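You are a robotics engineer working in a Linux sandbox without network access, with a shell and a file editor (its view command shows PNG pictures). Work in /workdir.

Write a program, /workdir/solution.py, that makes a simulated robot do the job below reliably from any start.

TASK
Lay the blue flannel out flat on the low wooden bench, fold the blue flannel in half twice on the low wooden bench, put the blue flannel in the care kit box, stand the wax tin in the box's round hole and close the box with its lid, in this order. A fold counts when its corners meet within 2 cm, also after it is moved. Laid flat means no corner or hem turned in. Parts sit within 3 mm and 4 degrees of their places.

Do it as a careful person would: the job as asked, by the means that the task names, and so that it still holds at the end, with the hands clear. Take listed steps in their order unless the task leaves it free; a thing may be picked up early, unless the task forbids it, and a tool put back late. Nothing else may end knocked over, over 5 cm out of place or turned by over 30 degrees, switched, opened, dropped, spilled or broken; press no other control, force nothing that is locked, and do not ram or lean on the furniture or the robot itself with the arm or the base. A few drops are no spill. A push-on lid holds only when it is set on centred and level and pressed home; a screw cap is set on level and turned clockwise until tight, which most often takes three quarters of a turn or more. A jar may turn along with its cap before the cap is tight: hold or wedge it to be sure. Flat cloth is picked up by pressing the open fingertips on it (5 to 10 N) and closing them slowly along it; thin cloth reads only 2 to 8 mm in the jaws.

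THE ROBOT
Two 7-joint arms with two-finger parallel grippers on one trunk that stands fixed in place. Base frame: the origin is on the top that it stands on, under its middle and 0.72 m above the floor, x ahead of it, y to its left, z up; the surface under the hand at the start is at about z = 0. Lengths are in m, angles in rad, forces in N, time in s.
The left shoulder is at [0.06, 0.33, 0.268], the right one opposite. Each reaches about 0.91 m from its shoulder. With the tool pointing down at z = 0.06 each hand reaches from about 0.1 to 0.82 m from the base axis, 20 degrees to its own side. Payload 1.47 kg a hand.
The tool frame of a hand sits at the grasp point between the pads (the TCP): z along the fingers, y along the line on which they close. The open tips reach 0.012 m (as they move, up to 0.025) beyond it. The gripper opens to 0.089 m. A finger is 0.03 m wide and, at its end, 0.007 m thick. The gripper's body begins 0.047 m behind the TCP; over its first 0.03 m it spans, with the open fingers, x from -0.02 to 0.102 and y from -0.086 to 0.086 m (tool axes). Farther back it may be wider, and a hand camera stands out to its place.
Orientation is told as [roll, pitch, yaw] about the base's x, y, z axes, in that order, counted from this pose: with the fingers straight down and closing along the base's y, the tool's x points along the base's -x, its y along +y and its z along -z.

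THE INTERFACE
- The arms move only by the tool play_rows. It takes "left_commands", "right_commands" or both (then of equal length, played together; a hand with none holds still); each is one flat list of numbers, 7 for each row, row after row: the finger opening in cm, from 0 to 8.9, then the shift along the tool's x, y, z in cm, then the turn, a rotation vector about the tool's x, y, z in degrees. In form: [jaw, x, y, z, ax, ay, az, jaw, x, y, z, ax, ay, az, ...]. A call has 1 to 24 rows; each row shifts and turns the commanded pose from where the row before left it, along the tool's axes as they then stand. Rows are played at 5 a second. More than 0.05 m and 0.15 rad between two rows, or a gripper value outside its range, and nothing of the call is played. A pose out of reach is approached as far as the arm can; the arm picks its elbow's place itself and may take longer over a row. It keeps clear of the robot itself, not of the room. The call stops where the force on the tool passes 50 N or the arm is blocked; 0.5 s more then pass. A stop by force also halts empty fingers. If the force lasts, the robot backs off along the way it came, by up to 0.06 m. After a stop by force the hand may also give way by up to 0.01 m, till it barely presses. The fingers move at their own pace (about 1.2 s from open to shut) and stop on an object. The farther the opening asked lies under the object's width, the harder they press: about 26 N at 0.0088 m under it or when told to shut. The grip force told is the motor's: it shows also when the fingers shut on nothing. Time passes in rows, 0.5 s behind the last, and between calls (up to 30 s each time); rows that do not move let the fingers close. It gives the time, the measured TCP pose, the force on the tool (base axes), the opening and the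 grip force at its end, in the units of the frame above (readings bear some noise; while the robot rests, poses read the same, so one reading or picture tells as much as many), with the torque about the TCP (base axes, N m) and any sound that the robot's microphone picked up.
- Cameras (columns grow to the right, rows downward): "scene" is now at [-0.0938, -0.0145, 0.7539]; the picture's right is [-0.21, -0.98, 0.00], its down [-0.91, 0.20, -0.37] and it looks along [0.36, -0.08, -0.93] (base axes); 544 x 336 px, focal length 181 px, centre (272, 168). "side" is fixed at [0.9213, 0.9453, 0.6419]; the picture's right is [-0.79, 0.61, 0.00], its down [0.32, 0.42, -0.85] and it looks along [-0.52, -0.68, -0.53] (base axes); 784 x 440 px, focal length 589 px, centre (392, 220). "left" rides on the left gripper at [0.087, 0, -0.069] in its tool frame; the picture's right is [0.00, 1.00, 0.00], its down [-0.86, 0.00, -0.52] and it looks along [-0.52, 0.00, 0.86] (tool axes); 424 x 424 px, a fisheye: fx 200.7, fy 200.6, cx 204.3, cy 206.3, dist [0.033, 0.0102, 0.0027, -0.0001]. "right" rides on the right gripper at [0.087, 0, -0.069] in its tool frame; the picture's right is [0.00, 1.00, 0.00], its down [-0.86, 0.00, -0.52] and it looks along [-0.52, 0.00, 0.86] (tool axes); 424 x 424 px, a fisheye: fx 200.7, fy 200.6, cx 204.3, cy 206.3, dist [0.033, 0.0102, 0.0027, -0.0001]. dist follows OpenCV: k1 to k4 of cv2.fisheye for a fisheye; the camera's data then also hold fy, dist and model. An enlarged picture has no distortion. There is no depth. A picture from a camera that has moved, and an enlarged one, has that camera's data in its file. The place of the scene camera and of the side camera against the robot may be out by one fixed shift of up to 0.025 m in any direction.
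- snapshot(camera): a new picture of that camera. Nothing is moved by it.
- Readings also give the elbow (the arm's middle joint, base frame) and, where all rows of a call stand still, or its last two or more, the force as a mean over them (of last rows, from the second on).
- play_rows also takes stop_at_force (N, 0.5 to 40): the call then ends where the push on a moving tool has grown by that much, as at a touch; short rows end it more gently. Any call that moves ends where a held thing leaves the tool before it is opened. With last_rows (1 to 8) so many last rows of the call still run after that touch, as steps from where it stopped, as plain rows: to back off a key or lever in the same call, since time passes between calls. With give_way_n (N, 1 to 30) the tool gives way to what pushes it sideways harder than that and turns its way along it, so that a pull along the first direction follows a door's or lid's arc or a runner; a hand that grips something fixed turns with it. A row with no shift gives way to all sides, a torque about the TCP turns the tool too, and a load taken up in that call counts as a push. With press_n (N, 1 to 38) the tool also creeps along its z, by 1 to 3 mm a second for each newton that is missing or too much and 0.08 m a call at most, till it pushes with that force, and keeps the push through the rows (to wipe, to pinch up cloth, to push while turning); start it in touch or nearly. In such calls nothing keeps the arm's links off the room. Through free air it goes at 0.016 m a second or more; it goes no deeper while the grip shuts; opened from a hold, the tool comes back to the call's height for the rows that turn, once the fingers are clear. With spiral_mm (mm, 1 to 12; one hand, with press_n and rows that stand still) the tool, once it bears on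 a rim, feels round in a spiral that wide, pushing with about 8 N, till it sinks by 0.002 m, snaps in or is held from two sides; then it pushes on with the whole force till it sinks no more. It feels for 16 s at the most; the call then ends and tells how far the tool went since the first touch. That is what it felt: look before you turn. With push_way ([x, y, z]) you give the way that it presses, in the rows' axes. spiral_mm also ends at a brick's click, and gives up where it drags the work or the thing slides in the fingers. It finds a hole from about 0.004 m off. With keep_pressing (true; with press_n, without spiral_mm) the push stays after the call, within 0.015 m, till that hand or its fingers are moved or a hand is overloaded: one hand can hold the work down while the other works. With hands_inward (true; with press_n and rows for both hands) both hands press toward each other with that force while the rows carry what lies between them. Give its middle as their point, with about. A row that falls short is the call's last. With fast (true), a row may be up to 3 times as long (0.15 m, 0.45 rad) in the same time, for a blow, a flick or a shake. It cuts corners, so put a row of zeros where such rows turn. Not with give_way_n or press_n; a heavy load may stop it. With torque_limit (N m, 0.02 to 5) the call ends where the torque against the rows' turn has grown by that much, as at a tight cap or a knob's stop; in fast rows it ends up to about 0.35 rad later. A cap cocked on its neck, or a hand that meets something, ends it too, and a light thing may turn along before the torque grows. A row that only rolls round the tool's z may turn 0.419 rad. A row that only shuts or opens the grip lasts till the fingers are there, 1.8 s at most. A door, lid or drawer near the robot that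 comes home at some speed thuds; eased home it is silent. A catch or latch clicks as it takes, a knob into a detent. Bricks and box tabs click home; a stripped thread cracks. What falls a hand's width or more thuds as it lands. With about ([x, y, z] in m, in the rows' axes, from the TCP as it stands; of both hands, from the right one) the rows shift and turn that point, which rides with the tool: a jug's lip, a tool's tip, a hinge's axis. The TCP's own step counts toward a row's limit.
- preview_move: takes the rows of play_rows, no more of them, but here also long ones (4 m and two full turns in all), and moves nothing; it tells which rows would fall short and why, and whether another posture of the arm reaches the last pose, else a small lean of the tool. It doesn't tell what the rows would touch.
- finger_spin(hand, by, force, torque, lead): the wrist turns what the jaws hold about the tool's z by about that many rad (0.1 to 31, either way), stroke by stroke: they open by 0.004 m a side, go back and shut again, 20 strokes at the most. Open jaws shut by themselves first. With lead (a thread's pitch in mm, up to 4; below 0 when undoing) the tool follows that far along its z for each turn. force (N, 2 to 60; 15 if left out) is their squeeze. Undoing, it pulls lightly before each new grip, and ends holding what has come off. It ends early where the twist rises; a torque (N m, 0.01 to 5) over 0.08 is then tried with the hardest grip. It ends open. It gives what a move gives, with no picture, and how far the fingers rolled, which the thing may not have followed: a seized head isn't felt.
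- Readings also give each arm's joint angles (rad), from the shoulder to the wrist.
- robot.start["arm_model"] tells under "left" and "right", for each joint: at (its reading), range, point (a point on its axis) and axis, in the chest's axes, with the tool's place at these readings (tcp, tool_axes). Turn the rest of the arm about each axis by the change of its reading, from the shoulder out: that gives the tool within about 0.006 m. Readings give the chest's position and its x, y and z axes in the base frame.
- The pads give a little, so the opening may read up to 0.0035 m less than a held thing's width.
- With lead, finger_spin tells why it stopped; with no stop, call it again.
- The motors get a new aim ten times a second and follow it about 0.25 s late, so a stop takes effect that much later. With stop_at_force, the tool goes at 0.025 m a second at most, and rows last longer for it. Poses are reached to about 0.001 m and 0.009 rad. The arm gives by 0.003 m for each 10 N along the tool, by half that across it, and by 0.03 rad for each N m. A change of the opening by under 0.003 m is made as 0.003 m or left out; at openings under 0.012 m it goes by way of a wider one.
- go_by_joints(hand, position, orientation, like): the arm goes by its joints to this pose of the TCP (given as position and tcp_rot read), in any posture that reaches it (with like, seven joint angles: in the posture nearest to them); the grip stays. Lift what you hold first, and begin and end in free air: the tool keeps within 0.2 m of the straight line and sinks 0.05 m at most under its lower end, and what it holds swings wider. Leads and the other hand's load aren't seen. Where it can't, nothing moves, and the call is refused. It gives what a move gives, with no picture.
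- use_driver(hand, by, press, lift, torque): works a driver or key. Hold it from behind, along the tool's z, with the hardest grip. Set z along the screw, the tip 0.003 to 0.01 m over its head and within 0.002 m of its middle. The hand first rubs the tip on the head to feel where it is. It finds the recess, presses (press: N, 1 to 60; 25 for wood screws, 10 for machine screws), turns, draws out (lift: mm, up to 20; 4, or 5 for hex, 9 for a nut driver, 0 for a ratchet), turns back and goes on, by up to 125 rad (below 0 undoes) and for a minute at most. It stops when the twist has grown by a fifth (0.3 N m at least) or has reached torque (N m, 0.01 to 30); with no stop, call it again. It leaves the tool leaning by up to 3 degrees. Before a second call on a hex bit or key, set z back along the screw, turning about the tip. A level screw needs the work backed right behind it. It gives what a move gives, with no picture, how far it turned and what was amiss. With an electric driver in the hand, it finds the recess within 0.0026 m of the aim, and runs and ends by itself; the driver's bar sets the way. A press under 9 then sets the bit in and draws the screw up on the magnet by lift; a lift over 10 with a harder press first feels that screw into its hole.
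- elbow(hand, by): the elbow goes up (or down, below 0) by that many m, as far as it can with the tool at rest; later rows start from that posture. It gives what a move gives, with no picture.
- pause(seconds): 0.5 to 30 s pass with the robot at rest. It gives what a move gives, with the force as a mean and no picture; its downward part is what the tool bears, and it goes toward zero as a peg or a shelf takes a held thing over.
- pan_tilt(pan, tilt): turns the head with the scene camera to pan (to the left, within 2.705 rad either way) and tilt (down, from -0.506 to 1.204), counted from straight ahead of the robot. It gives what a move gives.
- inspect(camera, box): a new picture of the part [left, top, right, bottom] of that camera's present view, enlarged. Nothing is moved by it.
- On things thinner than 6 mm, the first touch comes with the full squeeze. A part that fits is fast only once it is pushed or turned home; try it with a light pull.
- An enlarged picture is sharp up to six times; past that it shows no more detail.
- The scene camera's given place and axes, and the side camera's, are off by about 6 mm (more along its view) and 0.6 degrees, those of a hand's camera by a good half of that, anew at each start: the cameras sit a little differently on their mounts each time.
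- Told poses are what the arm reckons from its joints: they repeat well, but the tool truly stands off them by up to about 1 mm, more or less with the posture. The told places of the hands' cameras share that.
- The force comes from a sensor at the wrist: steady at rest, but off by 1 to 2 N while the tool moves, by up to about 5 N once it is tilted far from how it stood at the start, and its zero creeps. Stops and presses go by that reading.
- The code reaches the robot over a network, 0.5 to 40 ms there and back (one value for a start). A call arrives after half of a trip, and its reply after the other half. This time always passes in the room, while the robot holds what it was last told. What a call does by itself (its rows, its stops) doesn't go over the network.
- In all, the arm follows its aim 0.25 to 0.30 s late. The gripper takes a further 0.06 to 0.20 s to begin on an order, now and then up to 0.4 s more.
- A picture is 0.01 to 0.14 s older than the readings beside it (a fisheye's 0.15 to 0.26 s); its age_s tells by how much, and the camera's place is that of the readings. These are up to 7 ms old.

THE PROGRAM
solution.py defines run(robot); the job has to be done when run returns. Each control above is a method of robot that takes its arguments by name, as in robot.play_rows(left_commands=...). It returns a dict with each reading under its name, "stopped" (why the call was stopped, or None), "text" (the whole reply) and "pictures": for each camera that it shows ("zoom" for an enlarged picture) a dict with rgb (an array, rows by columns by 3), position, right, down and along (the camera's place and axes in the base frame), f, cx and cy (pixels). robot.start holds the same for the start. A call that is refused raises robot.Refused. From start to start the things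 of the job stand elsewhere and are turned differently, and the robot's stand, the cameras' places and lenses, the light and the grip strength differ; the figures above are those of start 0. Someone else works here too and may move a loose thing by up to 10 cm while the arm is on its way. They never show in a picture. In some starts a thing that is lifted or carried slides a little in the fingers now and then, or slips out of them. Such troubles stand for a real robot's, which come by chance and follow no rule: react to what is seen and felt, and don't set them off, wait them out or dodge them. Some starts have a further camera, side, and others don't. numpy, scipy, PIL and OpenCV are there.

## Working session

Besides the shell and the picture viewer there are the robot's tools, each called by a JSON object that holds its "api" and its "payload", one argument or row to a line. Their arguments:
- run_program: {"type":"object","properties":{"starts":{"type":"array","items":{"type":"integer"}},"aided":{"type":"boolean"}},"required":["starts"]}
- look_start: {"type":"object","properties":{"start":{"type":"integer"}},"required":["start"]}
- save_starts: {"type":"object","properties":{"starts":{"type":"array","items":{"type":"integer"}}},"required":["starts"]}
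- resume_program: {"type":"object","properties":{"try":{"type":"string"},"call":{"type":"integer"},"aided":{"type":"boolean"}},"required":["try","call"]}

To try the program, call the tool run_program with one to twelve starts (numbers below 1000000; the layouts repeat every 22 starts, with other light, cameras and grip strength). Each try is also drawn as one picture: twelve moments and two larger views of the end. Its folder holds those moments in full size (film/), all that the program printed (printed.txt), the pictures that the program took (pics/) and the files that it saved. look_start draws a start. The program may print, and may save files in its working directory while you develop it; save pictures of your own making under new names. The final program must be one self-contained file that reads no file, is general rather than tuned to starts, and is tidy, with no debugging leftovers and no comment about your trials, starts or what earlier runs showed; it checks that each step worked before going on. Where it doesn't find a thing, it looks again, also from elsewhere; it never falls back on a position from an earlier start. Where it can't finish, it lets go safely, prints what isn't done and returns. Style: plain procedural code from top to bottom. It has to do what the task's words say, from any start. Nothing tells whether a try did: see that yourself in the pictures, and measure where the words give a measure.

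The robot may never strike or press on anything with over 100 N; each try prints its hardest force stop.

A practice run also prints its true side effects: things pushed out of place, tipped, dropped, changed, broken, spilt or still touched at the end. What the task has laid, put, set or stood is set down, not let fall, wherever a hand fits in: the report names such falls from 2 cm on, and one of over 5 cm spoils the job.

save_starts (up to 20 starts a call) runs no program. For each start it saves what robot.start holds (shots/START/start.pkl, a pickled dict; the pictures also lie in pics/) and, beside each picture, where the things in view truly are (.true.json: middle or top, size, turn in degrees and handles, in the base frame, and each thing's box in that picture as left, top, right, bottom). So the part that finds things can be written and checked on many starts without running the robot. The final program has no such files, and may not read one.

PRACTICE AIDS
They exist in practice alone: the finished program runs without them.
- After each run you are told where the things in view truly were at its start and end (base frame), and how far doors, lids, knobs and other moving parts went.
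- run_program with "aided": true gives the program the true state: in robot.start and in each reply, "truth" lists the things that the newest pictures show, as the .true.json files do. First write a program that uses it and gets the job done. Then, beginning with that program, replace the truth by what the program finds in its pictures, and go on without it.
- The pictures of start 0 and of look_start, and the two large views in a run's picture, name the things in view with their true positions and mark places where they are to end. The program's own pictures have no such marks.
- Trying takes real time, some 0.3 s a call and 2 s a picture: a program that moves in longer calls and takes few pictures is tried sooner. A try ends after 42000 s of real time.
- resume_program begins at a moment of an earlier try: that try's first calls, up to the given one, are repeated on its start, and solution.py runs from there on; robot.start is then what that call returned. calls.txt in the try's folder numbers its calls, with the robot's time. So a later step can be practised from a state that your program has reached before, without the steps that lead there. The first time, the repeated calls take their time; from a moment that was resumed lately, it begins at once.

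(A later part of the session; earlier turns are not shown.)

```bash
cd /workdir && cat src/clothvis.py src/plan.py src/devlog.py
```

```text
# ---------------------------------------------------------------- seeing the flannel

def tints(image):
    """Logarithms of green to red and of blue to green: colour, whatever the brightness."""
    image = cv2.GaussianBlur(image, (0, 0), 0.8) + 3
    return np.log(image[..., 1] / image[..., 0]), np.log(image[..., 2] / image[..., 1])


def cloth_mask(image, valid, least_blue):
    """The flannel in a top view: the bluish patch that holds the most plain blue."""
    green, blue = tints(image)
    core = valid & (blue > 0.03) & (green + blue > 0.15) & (image[..., 2] > 25)
    loose = (valid & (blue > least_blue) & (green + blue > -0.12)).astype(np.uint8)
    count, labels = cv2.connectedComponents(cv2.morphologyEx(loose, cv2.MORPH_OPEN, np.ones((2, 2))) & loose, connectivity=4)
    votes = np.bincount(labels[core], minlength=count)
    votes[0] = 0
    if votes.max() < 300:
        return np.zeros_like(loose)
    mask = cv2.dilate((labels == votes.argmax()).astype(np.uint8), np.ones((3, 3))) & loose
    outlines = cv2.findContours(mask, cv2.RETR_EXTERNAL, cv2.CHAIN_APPROX_NONE)[0]
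    return cv2.drawContours(np.zeros_like(mask), [max(outlines, key=cv2.contourArea)], -1, 1, cv2.FILLED)


def outline_of(mask, points):
    """The outline of a mask in the base frame, counter-clockwise, a point every millimetre."""
    cells = max(cv2.findContours(mask, cv2.RETR_EXTERNAL, cv2.CHAIN_APPROX_NONE)[0], key=len)[:, 0]
    line = gaussian_filter1d(points[cells[:, 1], cells[:, 0], :2], 1.0, axis=0, mode="wrap")
    if cross(line, np.roll(line, -1, 0)).sum() < 0:
        line = line[::-1]
    line = np.vstack([line, line[:1]])
    run = np.r_[0, np.cumsum(np.linalg.norm(np.diff(line, axis=0), axis=1))]
    at = np.arange(0, run[-1], 0.001)
    return np.stack([np.interp(at, run, line[:, 0]), np.interp(at, run, line[:, 1])], 1)


def cross(a, b):
    return a[..., 0] * b[..., 1] - a[..., 1] * b[..., 0]


def unit(v):
    return np.asarray(v, float) / (np.linalg.norm(v) + 1e-12)


def fit_line(points):
    """Middle, direction (from the first point to the last) and scatter of a run of points."""
    middle = points.mean(0)
    _, spread, axes = np.linalg.svd(points - middle, full_matrices=False)
    return middle, axes[0] * np.sign(axes[0] @ (points[-1] - points[0])), spread[1] / np.sqrt(len(points))


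def meet(p, d, q, e):
    return p + d * cross(q - p, e) / (cross(d, e) + 1e-12)


def cloth_view(pic, centre, half=0.3, z=0.002):
    """What one picture shows of the flannel, or None."""
    image, valid, points = top_view(pic, centre, half, z)
    least_blue = -0.13
    if "box" in AT:
        least_blue = np.where(point_gaps(points[..., :2], footprint("box")) < 0.004, 0.06, least_blue)
    mask = cloth_mask(image, valid, least_blue)
    if mask.sum() < 3000:
        return None
    outline = outline_of(mask, points)
    cells = np.round((outline - points[0, 0, :2]) / 0.001).astype(int).clip(0, len(mask) - 1)
    rim = cv2.erode(valid.astype(np.uint8), np.ones((7, 7)), borderValue=0)[cells[:, 0], cells[:, 1]] == 0
    return {"pic": pic, "eye": frame(pic)[0], "mask": mask, "points": points, "outline": outline, "rim": rim,
            "whole": not rim.any(), "area": mask.sum() * 1e-6, "centre": points[mask > 0][:, :2].mean(0)}


def straight_run(line, k, way):
    """The outline as it leaves its point k one way: a place on it, its direction, and for how many millimetres it is straight."""
    middle, direction, _ = fit_line(line[(k + way * np.arange(3, 17)) % len(line)])
    for length in range(20, 64, 4):
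        longer = fit_line(line[(k + way * np.arange(3, length + 1)) % len(line)])
        if longer[2] > 0.0006 + 4e-6 * length:
            return middle, direction, length - 4
        if length <= 32:
            middle, direction, _ = longer
    return middle, direction, 60


def tips_of(view):
    """The pointed places of the outline, each with the two hems that leave it, counter-clockwise first."""
    line = view["outline"]
    back, ahead = line - np.roll(line, 9, 0), np.roll(line, -9, 0) - line
    turn = np.arctan2(cross(back, ahead), (back * ahead).sum(1))
    tips = []
    for k in np.flatnonzero((turn > 0.65) & (turn == maximum_filter1d(turn, 17, mode="wrap")) & ~view["rim"]):
        (p, d, run_d), (q, e, run_e) = straight_run(line, k, 1), straight_run(line, k, -1)
        point, angle = meet(p, d, q, e), np.degrees(np.arccos(np.clip(d @ e, -1, 1)))
        blunt = np.linalg.norm(point - line[k])
        doubt = max(angle - 95, 0) / 25 + 600 * min(blunt, 0.01) - min(run_d, run_e) / 60
        tips.append({"point": point if blunt < 0.008 else line[k], "hems": np.array([d, e]), "runs": (run_d, run_e), "doubt": doubt, "eye": view["eye"]})
    return tips


def crossing(eyes, points):
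    """Where the rays from these eyes through these points of the bench meet, and by how much they miss each other."""
    ways = np.c_[points, np.full(len(points), 0.002)] - eyes
    ways /= np.linalg.norm(ways, axis=1)[:, None]
    across = np.eye(3) - ways[:, :, None] * ways[:, None]
    point = np.linalg.solve(across.sum(0) + np.diag([0, 0, 1e-4]), np.einsum("kij,kj->i", across, eyes))
    return point, np.linalg.norm(np.einsum("kij,kj->ki", across, point - eyes), axis=1).max()


def likely_corners(views):
    """The tips that several views show, the least doubtful first: a true corner lies on the bench, square and with straight
    hems, and the end of a fold doesn't."""
    groups = []
    for tip in sorted((tip for view in views for tip in tips_of(view)), key=lambda tip: tip["doubt"]):
        for group in groups:
            if (np.linalg.norm(group[0]["point"] - tip["point"]) < 0.014 and unit(group[0]["hems"].sum(0)) @ unit(tip["hems"].sum(0)) > 0.7
                    and not any(np.allclose(known["eye"], tip["eye"]) for known in group)):
                group.append(tip)
                break
        else:
            groups.append([tip])
    corners = []
    for group in (group for group in groups if len(group) > 1):
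        every = {key: np.array([tip[key] for tip in group]) for key in group[0]}
        point, miss = crossing(every["eye"], every["point"])
        doubt = np.median(every["doubt"]) + 250 * np.clip(point[2], 0.002, 0.014) + 500 * miss + len(views) - len(group) - 1
        corners.append({"point": point[:2], "hems": np.array([unit(hem) for hem in np.median(every["hems"], 0)]),
                        "runs": np.median(every["runs"], 0), "doubt": doubt})
    return sorted(corners, key=lambda corner: corner["doubt"])


def neighbours(corners, outline):
    """Pairs of corners that one hem may join, the likeliest first; each corner's side tells which of its hems that is."""
    line = gaussian_filter1d(outline, 4.0, axis=0, mode="wrap")
    at = [np.linalg.norm(line - corner["point"], axis=1).argmin() for corner in corners]
    pairs = []
    for (a, start), (b, end) in permutations(zip(corners, at), 2):
        count, chord = (end - start) % len(line), b["point"] - a["point"]
        path = np.vstack([a["point"], np.roll(line, -start, 0)[:count + 1], b["point"]])
        length, apart = np.linalg.norm(np.diff(path, axis=0), axis=1).sum(), np.linalg.norm(chord)
        straight = ramp(apart, 0.22, 0.27) * ramp(np.abs(cross(unit(chord), path - a["point"])).max(), 0.035, 0.015)
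        passed = sum(max(3.5 - corner["doubt"], 0) for corner, k in zip(corners, at) if 15 < (k - start) % len(line) < count - 15)
        misfit = max(length - 0.305, 0) * 60 + max(0.22 - length, 0) * 30 + max(apart - 0.3, 0) * 200
        pairs.append((a["doubt"] + b["doubt"] + misfit + passed - 3 * straight, dict(a, side=0), dict(b, side=1)))
    return sorted(pairs, key=lambda pair: pair[0])


def frame_of(view):
    """The corners of the smallest rectangle round the outline, counter-clockwise."""
    rough = cv2.boxPoints(cv2.minAreaRect((view["outline"] * 1000).astype(np.float32))).astype(float) / 1000
    return rough if cross(rough[1] - rough[0], rough[2] - rough[1]) > 0 else rough[::-1]


def corners_of(view):
    """The four tips of a flannel that lies squarely, counter-clockwise."""
    line, rough, corners = view["outline"], frame_of(view), []
    for k in range(4):
        way = unit(unit(rough[k] - rough[k - 1]) + unit(rough[k] - rough[k - 3]))
        far = line @ way
        tip = line[far > far.max() - 0.002].mean(0)
        corners.append(tip + way * (far.max() + 0.0013 - tip @ way))
    return np.array(corners)


def bluntness(view):
    """How far the outline stays, at its worst corner, from where the two edges next to that corner would meet."""
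    line, rough, gaps = view["outline"], frame_of(view), []
    for k in range(4):
        ways = [unit(rough[k - 3] - rough[k]), unit(rough[k - 1] - rough[k])]
        edges = []
        for way, inward in (ways, ways[::-1]):
            along, inside = (line - rough[k]) @ way, (line - rough[k]) @ inward
            near = (along > 0.018) & (along < 0.07) & (inside < np.minimum(0.8 * along, 0.035))
            edges += fit_line(line[near])[:2] if near.sum() > 15 else (rough[k], way)
        gaps.append(np.linalg.norm(line - meet(*edges), axis=1).min())
    return max(gaps)


def side_lengths(corners):
    return np.linalg.norm(np.roll(corners, -1, 0) - corners, axis=1)


def squarely(view):
    """Whether the outline has four corners and not much besides."""
    return bluntness(view) < 0.016 and inside(corners_of(view), view["outline"]) > -0.032


def folds_shown(view, slack=0.0):
    """How many neat folds the outline tells of: 0 where the flannel lies flat, None where it is neither flat nor neatly folded."""
    sides, share, gap = np.sort(side_lengths(corners_of(view))), view["area"] / SIDE**2, bluntness(view)
    short, long = np.sort(side_lengths(frame_of(view))[:2])
    log("shape", "share %.3f" % share, sides, "rect %.3f %.3f gap %.4f" % (short, long, gap))
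    if share > 0.965 and sides[0] > 0.2845 and gap < 0.008 + slack:
        return 0
    if 0.47 < share and short < 0.157 and 0.29 < sides[2] and long < 0.31 and gap < 0.01:
        return 1
    if 0.235 < share and long < 0.17 and gap < 0.016:
        return 2
    return None

# ---------------------------------------------------------------- where to work

def rectangle(centre, yaw, size):
    """Corners, counter-clockwise."""
    a, b = heading(yaw) * size[0] / 2, left_of(heading(yaw)) * size[1] / 2
    return np.asarray(centre)[..., None, :2] + np.stack([a + b, b - a, -a - b, a - b], -2)


def outside(shape, other):
    """How far the points of other lie beyond the best-parting edge of a convex, counter-clockwise shape."""
    edges = np.roll(shape, -1, -2) - shape
    edges = edges / np.linalg.norm(edges, axis=-1, keepdims=True)
    return cross(other[..., None, :, :] - shape[..., :, None, :], edges[..., :, None, :]).min(-1).max(-1)


def inside(shape, other):
    """How far all points of other lie within a convex, counter-clockwise shape."""
    edges = np.roll(shape, -1, 0) - shape
    return (cross(edges[:, None], other[..., None, :, :] - shape[:, None]) / np.linalg.norm(edges, axis=1)[:, None]).min((-2, -1))


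def shapes_gap(a, b):
    return np.maximum(outside(a, b), outside(b, a))


def footprint(name):
    return rectangle(AT[name], AT[name][2], BOX)


def things():
    """The outlines of all that stands on the bench but the flannel."""
    return [footprint("box"), footprint("lid"), rectangle(AT["tin"], 0, (2 * TIN_RADIUS,) * 2), rectangle((0, 0), 0, (0.18, 0.12)),
            *(rectangle(SHOULDER[hand], 0, (0.13, 0.13)) for hand in HANDS)]


def clearance(shapes):
    """How far convex shapes stay from the things on the bench, and inside the part of it that those things mark out."""
    bench = cv2.convexHull(np.vstack(things()).astype(np.float32))[:, 0].astype(float)
    return np.min([0.02 + inside(bench, shapes)] + [shapes_gap(shapes, thing) for thing in things()], 0)


def finger_room(p):
    """The gap between the fingers of a hand that stands on the bench and the things on it."""
    return min(shapes_gap(rectangle(p, p[3], (0.03, p[6] + 0.02)), thing) for thing in things())


def point_gaps(points, shape):
    """How far each point lies outside a convex, counter-clockwise shape."""
    return outside(shape, points[..., None, :])


def places(yaws):
    """A grid of places in front of the robot, each with all these directions."""
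    x, y, yaw = (g.ravel() for g in np.meshgrid(np.arange(0.24, 0.56, 0.01), np.arange(-0.3, 0.31, 0.01), yaws))
    return np.stack([x, y], 1), heading(yaw)


def work_place(trailing):
    """Where to lay the flannel: its middle and the direction from the right hand to the left. trailing is +1 where the
    flannel is to lie to the left of that direction, else -1."""
    centre, along = places(np.radians(np.arange(0, 181, 7.5)))
    across = along * SIDE / 2
    ahead = left_of(across)
    front, rear = (1.3, 1.0) if trailing > 0 else (1.0, 1.3)
    room = clearance(centre[:, None] + np.stack([across + front * ahead, front * ahead - across, -across - rear * ahead, across - rear * ahead], 1))
    back = trailing * ahead
    arms = np.min([pair_room(centre + 0.9 * across + k * back, centre - 0.9 * across + k * back) for k in (1.5, -0.9)], 0)
    for hand, sign in zip(HANDS, (1, -1)):
        arms = np.minimum(arms, 0.665 - np.linalg.norm(centre + 0.9 * sign * across + 1.5 * back - SHOULDER[hand], axis=1))
    best = (np.minimum(room, arms + 0.015) + 0.1 * np.minimum(arms, 0.05) + 0.1 * np.minimum(room, 0.05)).argmax()
    log("work place", centre[best], along[best], "room", room[best], "arms", arms[best])
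    return centre[best], along[best]


def drag_end(hand, anchor, start):
    """Where a hand can drag the flannel to, away from the anchor, so that it trails over free bench within the other hand's reach."""
    way = heading(np.radians(np.arange(0, 360, 5)))
    end, tail, side = anchor + 0.37 * way, anchor + 0.1 * way, 0.07 * left_of(way)
    room = clearance(np.stack([end + side, tail + side, tail - side, end - side], 1))
    arms = pair_room(end, tail) if hand == "left" else pair_room(tail, end)
    best = (np.minimum(np.minimum(room, arms), 0.03) - 0.05 * np.linalg.norm(end - start, axis=1)).argmax()
    log("drag end", hand, anchor, end[best], room[best], arms[best])
    return end[best]


def spun(vectors, turn):
    vectors = np.asarray(vectors)
    return vectors[..., :1] * heading(turn) + vectors[..., 1:] * left_of(heading(turn))


def arm_room(paths, period):
    """The room for both arms and wrists along paths, given by stop and by choice. The hands may be turned by whole periods."""
    rooms = [pair_room(*(paths[hand][..., :2] + 0.3 * toward_of(paths[hand]) for hand in HANDS)).min(0)]
    for hand, path in paths.items():
        turns = wrist_turn(hand, path)
        rooms.append(0.12 * (2.85 - np.ptp(turns, axis=0) / 2 - np.abs(wrap((turns.max(0) + turns.min(0)) / 2, period))))
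    return np.min(rooms, 0)


def side_by_side(ends, across):
    """The grips for the second fold, at the two long edges of the doubled flannel. The hands turn their cameras away from
    each other and lean outward, so that the pads' outer corners bear on the edges."""
    return {hand: pose(ends[hand] - 0.017 * sign * across, 0.012, angle_of(-sign * across), 0.045, 0.25 * sign * across) for hand, sign in zip(HANDS, (1, -1))}


def second_room(middle, across):
    """The room for the grips of the second fold; across leads from the right hand to the left."""
    grips = side_by_side({"left": middle + SIDE / 4 * across, "right": middle - SIDE / 4 * across}, across)
    return arm_room({hand: grip[None] for hand, grip in grips.items()}, 2 * np.pi)


def before_second(middle, way):
    """How well a first fold that lies here suits the second, which is to face the box."""
    aside = way @ left_of(way_into_box()[1])
    return np.minimum(np.maximum(second_room(middle, way), second_room(middle, -way)), 0.025) + 0.03 * np.abs(aside) - 0.0025 * aside


def way_into_box():
    """The middle of the felt, and the way to it over the box's near wall."""
    forward = heading(AT["box"][2])
    return AT["box"][:2] - 0.035 * left_of(forward), forward * np.sign(forward @ AT["box"][:2])


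def before_box(middle, way):
    """How well a second fold that lies here suits being drawn into the box by its crease."""
    felt, forward = way_into_box()
    return 0.15 * np.minimum(((felt - 0.17 * forward - middle) * way).sum(-1), 0.08) + 0.015 * way @ forward


def crease_ahead(grips):
    """How far ahead of the middle of a fold the fingertips lay it down: the gathered ridge lies down beyond them."""
    return SIDE / 4 + 0.0145 - (grips["left"][6] + grips["right"][6]) / 4


def landing_place(grips, landing, outlook):
    """Where to lay a fold down: its middle, the way from there to its crease, and how far the hands turn meanwhile."""
    pivot, across = (grips["left"][:2] + grips["right"][:2]) / 2, grips["left"][:2] - grips["right"][:2]
    turns = angle_of(across) + np.radians(np.arange(-67.5, 68, 7.5))
    middle, way = places(np.r_[turns - np.pi / 2, turns + np.pi / 2])
    turn, length = wrap(angle_of(left_of(way)) - angle_of(across), np.pi), np.linalg.norm(across) + 0.03
    paths = {hand: np.array([np.broadcast_to(grip, (len(turn), 7))] + [
        pose(middle + (crease_ahead(grips) - behind) * way + spun(grip[:2] - pivot, turn), z, grip[3] + turn, 0, spun(toward_of(grip), turn) + tip * way)
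        for behind, z, tip in (landing[0], (-0.03, 0.01, landing[-1][2]))]) for hand, grip in grips.items()}
    rooms = np.array([clearance(rectangle(middle - 0.01 * way, angle_of(way), (0.2, length))),
                      shapes_gap(rectangle(middle + 0.1 * way, angle_of(way), (0.14, length)), footprint("box")),
                      arm_room(paths, 2 * np.pi if length < 0.2 else np.pi)])
    best = (2 * np.minimum(rooms.min(0), 0.02) + 0.1 * np.minimum(rooms, 0.06).sum(0) + outlook(middle, way, turn) - 0.003 * np.abs(turn)).argmax()
    log("landing", middle[best], "way %.0f turn %.0f" % (np.degrees(angle_of(way[best])), np.degrees(turn[best])), rooms[:, best], outlook(middle[best], way[best], turn[best]).round(3))
    return middle[best], way[best], turn[best]

import pickle, time, traceback
np.set_printoptions(precision=4, suppress=True, linewidth=200)
EVENTS = []
TAG = [""]
SIDECAM = {}
T0 = time.time()

def log(*a):
    with open("log.txt", "a") as f:
        print(f"[{ROBOT.get('clock', 0):6.1f} {time.time() - T0:5.0f}]", *a, file=f)

def note_picture(pic):
    EVENTS.append({"tag": TAG[0], "camera": pic["camera"], "position": pic["position"], "cx": pic["cx"], "clock": ROBOT["clock"], "truth": ROBOT.get("truth"),
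                   "mount": {k: v.copy() for k, v in MOUNT.items()}, "pose": {h: measured(h) for h in HANDS}})
    pickle.dump(EVENTS, open("events.pkl", "wb"))

def truth(name):
    for e in [ROBOT] + EVENTS[::-1] + [ROBOT["robot"].start]:
        for t in e.get("truth") or []:
            if t["name"] == name:
                return t

def show(tag, *hands):
    for h in hands or HANDS:
        log(tag, h, measured(h), "F", ROBOT[h + "_wrist_force"], "w", ROBOT[h + "_grip_width"], ROBOT[h + "_grasp_force"], "q", ROBOT[h + "_joint angles"])

def spy(tag, point, size=0.2):
    start = SIDECAM or ROBOT["robot"].start["pictures"]
    if "side" not in start:
        return
    TAG[0] = tag
    pic = start["side"]
    u, v = project(pic, point)
    r = size * pic["f"] / np.linalg.norm(point - pic["position"])
    box = np.clip([u - r, v - r * 0.56, u + r, v + r * 0.56], 0, [784, 440, 784, 440])
    if box[2] - box[0] > 20 and box[3] - box[1] > 10:
        picture("side", box)
    t = truth("blue flannel")
    log(tag, "true", t["own_corners"], t["top_z"], t["lies_open"])

STAT = []
V = {}

def check(name, place, share):
    t = truth({"box": "care kit box", "lid": "maple box lid", "tin": "red wax tin"}[name])
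    if t:
        log("check", name, TAG[0], "share %.2f" % share, "err mm", ((place[:2] - t["centre"][:2]) * 1000).round(1), "deg", np.degrees(wrap(place[2] - np.radians(t["yaw"]), np.pi)).round(1) * (name != "tin"),
            "z", place[3].round(4), place[4:], "true", t["centre"], t["tilt"])

def cloth_stat(shown, view):
    t = truth("blue flannel")
    text = "\n %.0fs s%s a%.2f" % (ROBOT["clock"], shown, view["area"] / SIDE**2)
    if t:
        oc = np.array(t["own_corners"])
        d = np.sort(np.linalg.norm(oc[:, None] - oc[None], axis=-1)[np.triu_indices(4, 1)])
        log("seen", shown, "true", t["own_corners"], t["lies_open"], t["top_z"])
        d = (d * 1000).round().astype(int)
        if d[0] > 240: text += " D%.0f/%.0f" % (1000 * (np.linalg.norm(oc[0] - oc[2]) - np.linalg.norm(oc[1] - oc[3])), 1000 * skew(view) * (1 if corner_name(corners_of(view)[0]) in "02" else -1))
        text += " %s o%.2f z%.0f" % (d[-1:] if d[-1] < 120 else d[:2] if d[1] < 120 else d[:4], t["lies_open"], t["top_z"] * 1000)
    STAT.append(text + ":")

def note_bite(hands):
    for hand in hands:
        show("bite", hand)
    STAT.append("/".join("%s%.1f" % (hand[0], width(hand) * 1000) for hand in hands))

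def corner_name(point):
    t = truth("blue flannel")
    if not t:
        return "?"
    d = np.linalg.norm(np.array(t["own_corners"])[:, :2] - point, axis=1)
    return str(d.argmin()) if d.min() < 0.012 else "x"

def note_corners(corners):
    log("corners", [(corner_name(c["point"]), c["point"], round(c["doubt"], 1)) for c in corners])

def note_pair(corners, first, held):
    STAT.append("pair(%s)" % " ".join(h[0] + corner_name(corners[h]["point"]) + "*" * (h == first) for h in HANDS) + "drag%.0f" % (1000 * np.linalg.norm(held[:2] - corners[first]["grip"][:2])))

def note_trouble(trouble):
    log(traceback.format_exc())
    STAT.append("!! " + str(trouble).replace("the commanded pose", "|").split("|")[0][:90])

def note_call(name):
    if name not in ("snapshot", "inspect"):
        with open("moves.txt", "a") as f:
            print("%.1f" % ROBOT["clock"], name, *[x for h in HANDS for x in (h[0], measured(h)[:4].round(3), np.round(ROBOT[h + "_joint angles"], 2), ROBOT[h + "_grip_width"], ROBOT[h + "_grasp_force"])], file=f)

def note_gather(grips, hem_hand=None):
    TAG[0] = "gathered"
    for hand in HANDS:
        show("gathered", hand); log("torque", ROBOT[hand + "_torque"])
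    picture(hem_hand or "left", (130, 200, 290, 360))
    t = truth("blue flannel")
    if t:
        a, b = grips["left"][:2], grips["right"][:2]
        oc = np.array(t["own_corners"])
        STAT.append("sym" + ",".join("%.0f" % (1000 * v) for v in cross(unit(a - b), oc[:, :2] - a)))

def note_stack(view, expected):
    if expected < 1 or not squarely(view) or view["area"] > 0.6 * SIDE**2 or "creases" not in AT:
        return
    corners = corners_of(view)
    order = np.argsort(corners @ np.sum(AT["creases"], 0))[:1 if len(AT["creases"]) == 2 else 2]
    boxed = point_gaps(AT["flannel"], footprint("box")) < 0
    for k in order:
        out = unit(unit(corners[k] - corners[k - 1]) + unit(corners[k] - corners[k - 3]))
        at = corners[k] - 0.012 * out
        yaw = best_turn("left", pose(at, 0.1, angle_of(-out), 0), 2 * np.pi)[3]
        for tag, height, ahead in (("stack above", 0.19, 0.0), ("stack aslant", 0.155, 0.11))[len(AT["creases"]) == 1:2 - boxed]:
            TAG[0] = "stack plain"
            try:
                pic = look_down(at, height, yaw, ahead=ahead)
            except Trouble:
                continue
            TAG[0] = tag
            enlarged(pic, np.c_[rectangle(at, 0, (0.06, 0.06)), np.full(4, 0.005)])

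def stack_stat(view=None):
    if view: STAT.append("L%.0f" % (1000 * side_lengths(frame_of(view)).max()))
    t = truth("blue flannel")
    if t:
        oc = np.array(t["own_corners"])
        q = 1000 * (oc[:, :2] - oc[:, :2].mean(0))
        w, c = AT["creases"][-1], AT["creases"][0]
        STAT.append(" ".join("%d(%.0f %.0f z%.0f)" % (k, -q[k] @ w, -q[k] @ c, 1000 * oc[k, 2]) for k in range(4)))

def note_view(hand, tag):
    TAG[0] = "take " + tag
    show(tag, hand)
    picture(hand, (130, 200, 290, 360))

def note_profile(tag, point):
    TAG[0] = tag + " hand"
    picture(V["hem hand"], (90, 110, 330, 350))
    t = truth("blue flannel")
    if t:
        oc, hand = np.array(t["own_corners"]), (measured("left") + measured("right")) / 2
        STAT.append("\n    %s %s" % (tag[5:], np.round(1000 * (hand[2] - oc[:, 2] if tag == "fold top" else (hand[:2] - oc[:, :2]) @ AT["creases"][-1])).astype(int)))
    spy(tag, point, 0.17)

def note_along(tag, way, first=False):
    TAG[0] = "iron " + tag
    picture(V["hem hand"], (90, 130, 330, 370))
    t = truth("blue flannel")
    if first:
        V["origin"] = measured(V["hem hand"])[:2]
    if t:
        oc = np.array(t["own_corners"])
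        STAT.append("\n    %s %s z%.0f F%.1f" % (tag, np.round(1000 * (V["origin"] - oc[:, :2]) @ way).astype(int), 1000 * t["top_z"], ROBOT[V["hem hand"] + "_wrist_force"][2]))
    if V.get("spy"):
        spy("iron side " + tag, np.r_[V["origin"], 0.01], 0.07)

def note_moves(path):
    if not V.get("steps"): return
    for p in path:
        must(move({"left": p}, step=0.02))
        TAG[0] = "draw"; picture("left", (60, 100, 360, 400))
        STAT.append("\n    z%.0f w%.1f" % (1000 * p[2], 1000 * width("left"))); stack_stat()
        spy("draw side", np.r_[p[:2] - 0.04 * AT["creases"][-1], 0.03], 0.12)
    path[:] = path[-1]

def note_side(tag):
    if not V.get("steps"): return
    TAG[0] = "draw " + tag; picture("left", (120, 190, 300, 370))
    t = truth("blue flannel")
    STAT.append("\n    %s w%.1f top%.0f" % (tag, 1000 * width("left"), 1000 * t["top_z"])); stack_stat()
```

```bash
cd /workdir && cat src/find.py src/e10.py build.py; ls runs | tail -30 | tr '\n' ' '
```

```text
# ---------------------------------------------------------------- looking for things

SWEEPS = ([(0.69, 0.27), (0.47, 0.05), (0.25, -0.17)], [(0.3, 0.45), (0.55, -0.05), (0.22, 0.02)])
MIDDLE = np.array([0.45, 0.05])


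def sweep(k):
    """Pictures of the whole bench, from high up."""
    TAG[0] = "sweep"
    return [look_down(xy, 0.42, -2.4, ahead=0.04) for xy in SWEEPS[k % 2]]


def guess(name, pics, centre, half):
    """A thing's place in these pictures, or None. The lid may lie on the bench, on the box or against it."""
    rough, fit, heights = {"box": (rough_box, fit_box, [RIM]), "lid": (rough_lid, fit_lid, [LID_TOP, LID_SEATED, 0.03]),
                           "tin": (rough_tin, fit_rings, [TIN_TOP, TIN_TOP + 0.01])}[name]
    best, most = None, -1.0
    for z in heights:
        place = rough(pics, centre, half, z)
        if place is not None:
            place, share = fit(pics, place)
            best, most = (place, share) if share > most else (best, most)
        if most > 0.7:
            break
    return best, most


def search(name, pics=None):
    """The rough place of a thing, wherever on the bench it is."""
    for k in range(4):
        pics = pics or sweep(k)
        if name == "flannel":
            views = [view for view in (cloth_view(pic, pic["position"], 0.45) for pic in pics) if view]
            place = max(views, key=lambda view: view["area"] * (1 + view["whole"]))["centre"] if views else None
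        else:
            place = guess(name, pics, MIDDLE, 0.55)[0]
        if place is not None:
            return place
        pics = None
    raise Trouble("the %s is nowhere to be seen" % name)


def locate(name, yaw=None):
    """Measures the box, the lid or the tin from above; returns that picture."""
    for k in range(5):
        TAG[0] = name
        pic = look_down(AT[name], 0.22 if name == "tin" else 0.33, yaw, aside=(0, 0, 0.03, -0.03, 0)[k])
        place, share = guess(name, [pic], AT[name], 0.3)
        if place is None or (k == 2 and share < 0.4):
            AT[name] = search(name)
            continue
        if name == "tin":
            check(name, place, share)
            TAG[0] = "tin zoom"
            place, share = fit_rings([enlarged(pic, np.c_[rectangle(place, 0, (0.11, 0.11)), np.full(4, place[3])])], place)
        moved, AT[name] = np.linalg.norm(place[:2] - AT[name][:2]), place
        check(name, place, share)
        if moved < 0.03 and share > (0.5 if k < 3 else 0.25):
            return pic
    raise Trouble("could not measure the " + name)


def margin_round(outline, margin):
    out = outline - outline.mean(0)
    return np.c_[outline + margin * out / np.linalg.norm(out, axis=1)[:, None], np.zeros(len(out))]


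def see_flannel(height):
    """A view of the whole flannel from above, from an enlarged picture if that shows it whole."""
    for _ in range(5):
        TAG[0] = "flannel"
        z = 0.012 if "box" in AT and point_gaps(AT["flannel"], footprint("box")) < 0 else 0.002
        view = cloth_view(look_down(AT["flannel"], height), AT["flannel"], z=z)
        if view is None:
            AT["flannel"] = search("flannel")
            continue
        AT["flannel"] = (view["outline"].min(0) + view["outline"].max(0)) / 2
        if view["whole"]:
            TAG[0] = "zoom"
            close = cloth_view(enlarged(view["pic"], margin_round(view["outline"], 0.02)), AT["flannel"], z=z)
            return close if close and close["whole"] else view
        height = min(height + 0.06, 0.45)
    raise Trouble("could not see the whole flannel")


def circle(hand, outline, enlarge=True):
    """Plain and enlarged pictures of what lies within an outline, from up to four sides."""
    centre, radius = cv2.minEnclosingCircle(outline.astype(np.float32))
    centre, height = np.array(centre), np.clip(2 * radius + 0.05, 0.28, 0.4)
    turns = angle_of(centre - SHOULDER[hand]) - 1.0 - 0.95 * np.arange(4)
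    plain, close = [], []
    for yaw, ahead, aside, higher in zip(turns, (0.07, 0.04, 0.03, 0.08), (0.06, -0.06, 0.06, -0.06), (0.04, 0, 0, 0.04)):
        p = look_pose(hand, centre, height + higher, yaw, ahead, aside)
        if holds(other(hand)) and route_gap([(hand, p)]) < 0.015:
            continue
        TAG[0] = "survey"
        plain.append(look_from(hand, p))
        TAG[0] = "close"
        if enlarge:
            close.append(enlarged(plain[-1], margin_round(outline, 0.02)))
    if not MOUNT[hand].any():
        calibrate(hand, ROBOT["bench pictures"] + plain, centre)
        ROBOT["bench pictures"] += plain
    return plain, close


def corners_around(hand, outline):
    """The likely corners of the flannel within an outline, and the flannel's own outline."""
    plain, close = ([view for view in (cloth_view(pic, outline.mean(0), 0.32) for pic in pics) if view] for pics in circle(hand, outline))
    if not plain:
        raise Trouble("the flannel is not where it was")
    corners = likely_corners(close)
    note_corners(corners)
    return corners, max(plain, key=lambda view: view["area"] * (1 + view["whole"]))["outline"]


def find_things(pics):
    for name in ("box", "lid", "tin"):
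        AT[name] = search(name, pics)
        check(name, AT[name], 1)


def survey():
    """Finds all four things, and how the left camera sits on its hand."""
    pics = sweep(0)
    learn_bench(pics)
    ROBOT["bench pictures"] = list(pics)
    AT["flannel"] = search("flannel", pics)
    for k in range(3):
        circle("left", rectangle(AT["flannel"] + 0.1 * np.sign(k) * heading(2.5 * k), 0, (0.2, 0.2)), enlarge=False)
        if MOUNT["left"].any():
            find_things(pics)
            return True
    raise Trouble("could not find how the camera sits on the hand")

def run(robot):
    ROBOT.update(robot.start, robot=robot)
    k = int(round(1e4 * sum(robot.start["left_position"] + robot.start["right_position"]))) % 2
    V.update({"steps": 1, "jam": 0.02, "even": (0.015, -0.02)[k], "box": (-0.02, 0.015)[k]})
    try:
        survey()
        view = lay_flat()
        view = advance(fold_first, view, 0, 1)
        view = advance(fold_second, view, 1, 2)
        view = advance(even_out, view, 2, 2)
        view = advance(into_box, view, 2, BOXED)
    except (GivenUp, Undone, *MISHAPS) as reason:
        note_trouble(reason)
    log("STAT", *STAT)
"""build.py MAIN [PATIENCE] -> solution.py with the development logs; build.py tidy -> without them."""
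import sys,ast,os,re
main=sys.argv[1]; tidy=main=='tidy'
parts=['head']+['devlog']*(not tidy)+['vis','clothvis','motion','rigid','plan','find','clothact','rigidact']+(['state'] if main[0]=='l' else [])+['final' if tidy else main]
s='\n'.join(open(f'/workdir/src/{p}.py').read() for p in parts)
if len(sys.argv)>2: s=s.replace('PATIENCE = 1200','PATIENCE = '+sys.argv[2])
s=s.replace('XVAR',os.environ.get('VAR','{}'))
if tidy:
    dev=r'(log|spy|show|check|note_\w+|cloth_stat|stack_stat|STAT\.append)\(|TAG\[0\] ='
    s=''.join(l for l in s.splitlines(True) if not re.match(r'\s*(if [^\n]*: )?(%s)'%dev,l))
    out=[]; L=s.splitlines(True)
    for i,l in enumerate(L):
        m=re.match(r'(\s*)(except .*) as (\w+):\n',l)
        if m:
            body=''
            for n in L[i+1:]:
                if n.strip() and len(n)-len(n.lstrip())<=len(m[1]): break
                body+=n
            if not re.search(r'\b%s\b'%m[3],body): l=m[1]+m[2]+':\n'
        out.append(l)
    s=re.sub(r'\n{4,}','\n\n\n',''.join(out))
    s=re.sub(r'([^\n])\n\n(# -----)',r'\1\n\n\n\2',s)
ast.parse(s); open('/workdir/solution.py','w').write(s)
058_start13 059_start68 059_start69 059_start71 059_start72 059_start76 059_start78 059_start80 059_start81 059_start83 059_start84 059_start86 059_start87 060_start13 061_start13 062_start13 063_start13 064_start88 064_start89 064_start90 064_start91 064_start92 064_start93 064_start94 064_start95 064_start96 064_start97 064_start98 064_start99 065_start13 
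```

```bash
cd /workdir && grep -n -i "press" src/l[1-8].py src/e[1-9].py | cut -c1-220 | head -60; ls; for d in runs/0[0-6]*; do n=$(basename $d); echo -n "$n "; done | tr ' ' '\n' | cut -c1-3 | uniq -c | tr '\n' ' '
```

```text
src/l1.py:13:    V.update({"f1press": 7, "f2press": 7, "bias1": 0.0057, "bias2": 0.0025, "crease in": 0.004, "hem in": 0.001, "open2": 0.045, "lean2": 0.22, "inside": 0.035, "lean3": 0.07, "end": 0.045, "press3": 8})
src/l2.py:13:    V.update({"f1press": 7, "f2press": 7, "bias1": 0.0057, "bias2": 0.0025, "crease in": 0.004, "hem in": 0.001, "open2": 0.045, "lean2": 0.22, "inside": 0.035, "lean3": 0.07, "end": 0.045, "press3": 8})
src/l2.py:23:        V.update({"open2": 0.041, "tip2": 0.35, "pull2": 0.0, "shift": 0.03, "inside": 0.042, "unroll": 0.045, "press4": 3, "again": (0.045, 0.06),
src/l3.py:13:    V.update({"f1press": 7, "f2press": 7, "bias1": 0.0057, "bias2": 0.0025, "crease in": 0.004, "hem in": 0.001, "open2": 0.045, "lean2": 0.22, "inside": 0.035, "lean3": 0.07, "end": 0.045, "press3": 8})
src/l6.py:24:    if V["press"]:
src/l6.py:25:        gather({hem_hand: bite}, V["press"])
src/l6.py:46:    V.update({"in": 0.025, "lean": 0.3, "after": 0.05, "g": 0.045, "lifts": (0.001, 0.02, 0.035, 0.05), "pitch": 0.0, "press": 6, "z": 0.007, "draw": 0.007})
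src/l8.py:19:    play({hand: [a[hand]] * 4 + list(np.linspace(a[hand], b[hand], 6)) for hand in HANDS}, press_n=3); note_side("combed")
src/e1.py:33:        r = move({h: way(h, jaw=0.0)}, jaw_step=0.005, hold=2, press_n=7); show("pinch", h)
src/e6.py:81:    V.update(hem=(0.0, 0.006, -0.004)[k % 3], taut=(0.7, 1.5)[k // 2 % 2], twice=k % 2 == 0, diag=k // 3 % 2, hang=0.136, open2=(0.05, 0.06)[k % 2], end=0.05, boxpress=(0, 3)[k // 2 % 2], strip=k % 2)
src/e8.py:12:    for n, (kind, press, opening) in enumerate(variants):
src/e8.py:33:                skim(grip, press)
src/e8.py:41:                let_go(["left"], opening, max(press, 2))
src/e8.py:48:                play({"left": [path[0]] * 5}, press_n=press)
src/e8.py:50:                STAT.append("slide p%.1f z%.1f" % (press, 1000 * z))
src/e8.py:51:                play({"left": list(np.linspace(changed(path[0], z=z), changed(path[1], z=z), 8))}, press_n=press)
src/e9.py:23:        inset, press, step, opening, draw = (0.01, 0.025)[a], (11, 22)[b], (0.009, 0.0032)[c], (0.045, 0.051)[d], (0, 0.006)[e]
src/e9.py:31:            STAT.append("\n  P c%d in%.0f p%d st%.0f g%.0f dr%.0f" % (cells, 1000 * inset, press, 1000 * step, 1000 * opening, 1000 * draw))
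src/e9.py:41:            gather(grips, press, step, {other(hem_hand): -draw * across})
build.py
bz.py
cfeat.py
cfit.py
corners028.pkl
cornerset.py
cornv.py
cpair.py
cs.py
curl.py
cview.py
cz.py
dev.py
dog.py
ed.py
f1data.py
f2acc.py
f2cent.py
f2data.py
f2err.py
f2take.py
flatf.py
folderr.py
foldf.py
g1.py
g2.py
g3.py
gath.py
geo.py
gripv.py
heapv.py
inhand.py
j.py
lab.sh
lay.py
lidh.py
m.py
mkresume.py
mock.py
ov.py
pairf.py
phase.py
pics
pr.py
raw.py
runs
second.py
seq.py
shear.py
shearq.py
shots
sides.py
solution.py
src
src_027
src_028
src_029
src_032
src_033
src_037
src_038
src_039
src_040
src_043
src_044
src_045
src_046
src_048
src_053
src_056
src_058
src_059
src_064
st.sh
start0
strokez.py
t_fold.py
takev.py
teasev.py
ten.py
tentd.py
tinf.py
tinh.py
tinq.py
tinv.py
tipd.py
tipe.py
tipf.py
tipg.py
tools_ov.py
topq.py
tops.py
topv.py
v
zoomg.py
      1 003       4 004       1 005      12 006      12 007      12 008       1 009       1 010       1 011       1 012       1 013       1 014       1 015       1 016       1 017       1 018       1 019       1 020       1 021       1 022       1 023       1 024       1 025       1 026       1 027      12 028      12 029       1 030       1 031      12 032      12 033       1 034       1 035       1 036      12 037      12 038      12 039      12 040       1 041       1 042      12 043      12 044      12 045      12 046      12 047      12 048       1 049       1 050       1 051       1 052      12 053       1 054       1 055      12 056       1 057       1 058      12 059       1 060       1 061       1 062       1 063      12 064       1 065 
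```

```bash
cd /workdir; sed -n 1,60p src/e9.py
```

```text
ORDER = XORDER

def true_corners():
    return np.array(truth("blue flannel")["own_corners"])


def probe(view, k):
    crease, hem = (edge_toward(view, sign * AT["creases"][0])[0] for sign in (1, -1))
    middle, across, wide = (crease + hem) / 2, unit(hem - crease), np.linalg.norm(hem - crease)
    hem_hand = "left" if second_room(middle, across) > second_room(middle, -across) else "right"
    oc = true_corners()
    side = cross(across, oc[:, :2] - middle) > 0
    if side.sum() != 2:
        return
    lower = [g[oc[g, 2].argmin()] for g in (np.flatnonzero(side), np.flatnonzero(~side))]
    bow = (hem - oc[lower, :2].mean(0)) @ across
    STAT.append("hem %s lower %d%d bow%.1f" % (hem_hand[0], *lower, 1000 * bow))
    design = [(a, b, c, d, a ^ b ^ c ^ d) for a, b, c, d in product((0, 1), repeat=4)]
    order = np.random.default_rng(k // 2).permutation(16)[8 * (k % 2):][:8]
    for n, cells in zip(order, (0, 8, -8, 4, -4, 8, -8, 0)):
        a, b, c, d, e = design[n]
        inset, press, step, opening, draw = (0.01, 0.025)[a], (11, 22)[b], (0.009, 0.0032)[c], (0.045, 0.051)[d], (0, 0.006)[e]
        try:
            ends = true_corners()[lower, :2]
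            across = -left_of(unit(ends[0] - ends[1]))
            hem = ends.mean(0) + cells / 26 * (ends[0] - ends[1]) + bow * across
            grips = {hem_hand: pose(hem - inset * across, 0.008, angle_of(-across), opening),
                     other(hem_hand): pose(hem - (wide - 0.017) * across, 0.012, angle_of(across), opening, -0.25 * across)}
            paths = best_turns({hand: [changed(grip, z=0.1), grip] for hand, grip in grips.items()})
            STAT.append("\n  P c%d in%.0f p%d st%.0f g%.0f dr%.0f" % (cells, 1000 * inset, press, 1000 * step, 1000 * opening, 1000 * draw))
            if paths is None or not all(within_reach(hand, grip) for hand, grip in grips.items()):
                STAT.append("no room")
                continue
            if max(np.linalg.norm(measured(hand)[:2] - path[0][:2]) + abs(measured(hand)[3] - path[0][3]) / 3 for hand, path in paths.items()) < 0.25 and cells:
                must(move({hand: path[0] for hand, path in paths.items()}))
            else:
                travel({hand: path[0] for hand, path in paths.items()})
            grips = {hand: path[1] for hand, path in paths.items()}
            before = true_corners()
            gather(grips, press, step, {other(hem_hand): -draw * across})
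            TAG[0] = "gathered"
            for hand in HANDS:
                show("gathered", hand)
            picture(hem_hand, (160, 215, 250, 305))
            moved = (true_corners() - before)[:, :2] @ left_of(across) * np.where(side, -1, 1)
            STAT.append("W%.1f z%.1f low%.0f top%.0f" % (1000 * width(hem_hand), 1000 * measured(hem_hand)[2], 1000 * moved[lower].sum(), 1000 * (moved.sum() - moved[lower].sum())))
            let_go(HANDS, opening, 7)
            TAG[0] = "probe after"
            picture(hem_hand)
            STAT.append("len%.0f" % (1000 * np.linalg.norm(np.subtract(*true_corners()[lower, :2]))))
        except Trouble as e:
            note_trouble(e); free_hands()


def stack_stat():
    oc = true_corners()
    q = 1000 * (oc[:, :2] - oc[:, :2].mean(0))
    w = AT["creases"][-1]
    STAT.append(" ".join("%d:(%.0f %.0f z%.0f)" % (k, -q[k] @ w, q[k] @ left_of(w), 1000 * oc[k, 2]) for k in range(4)))
```

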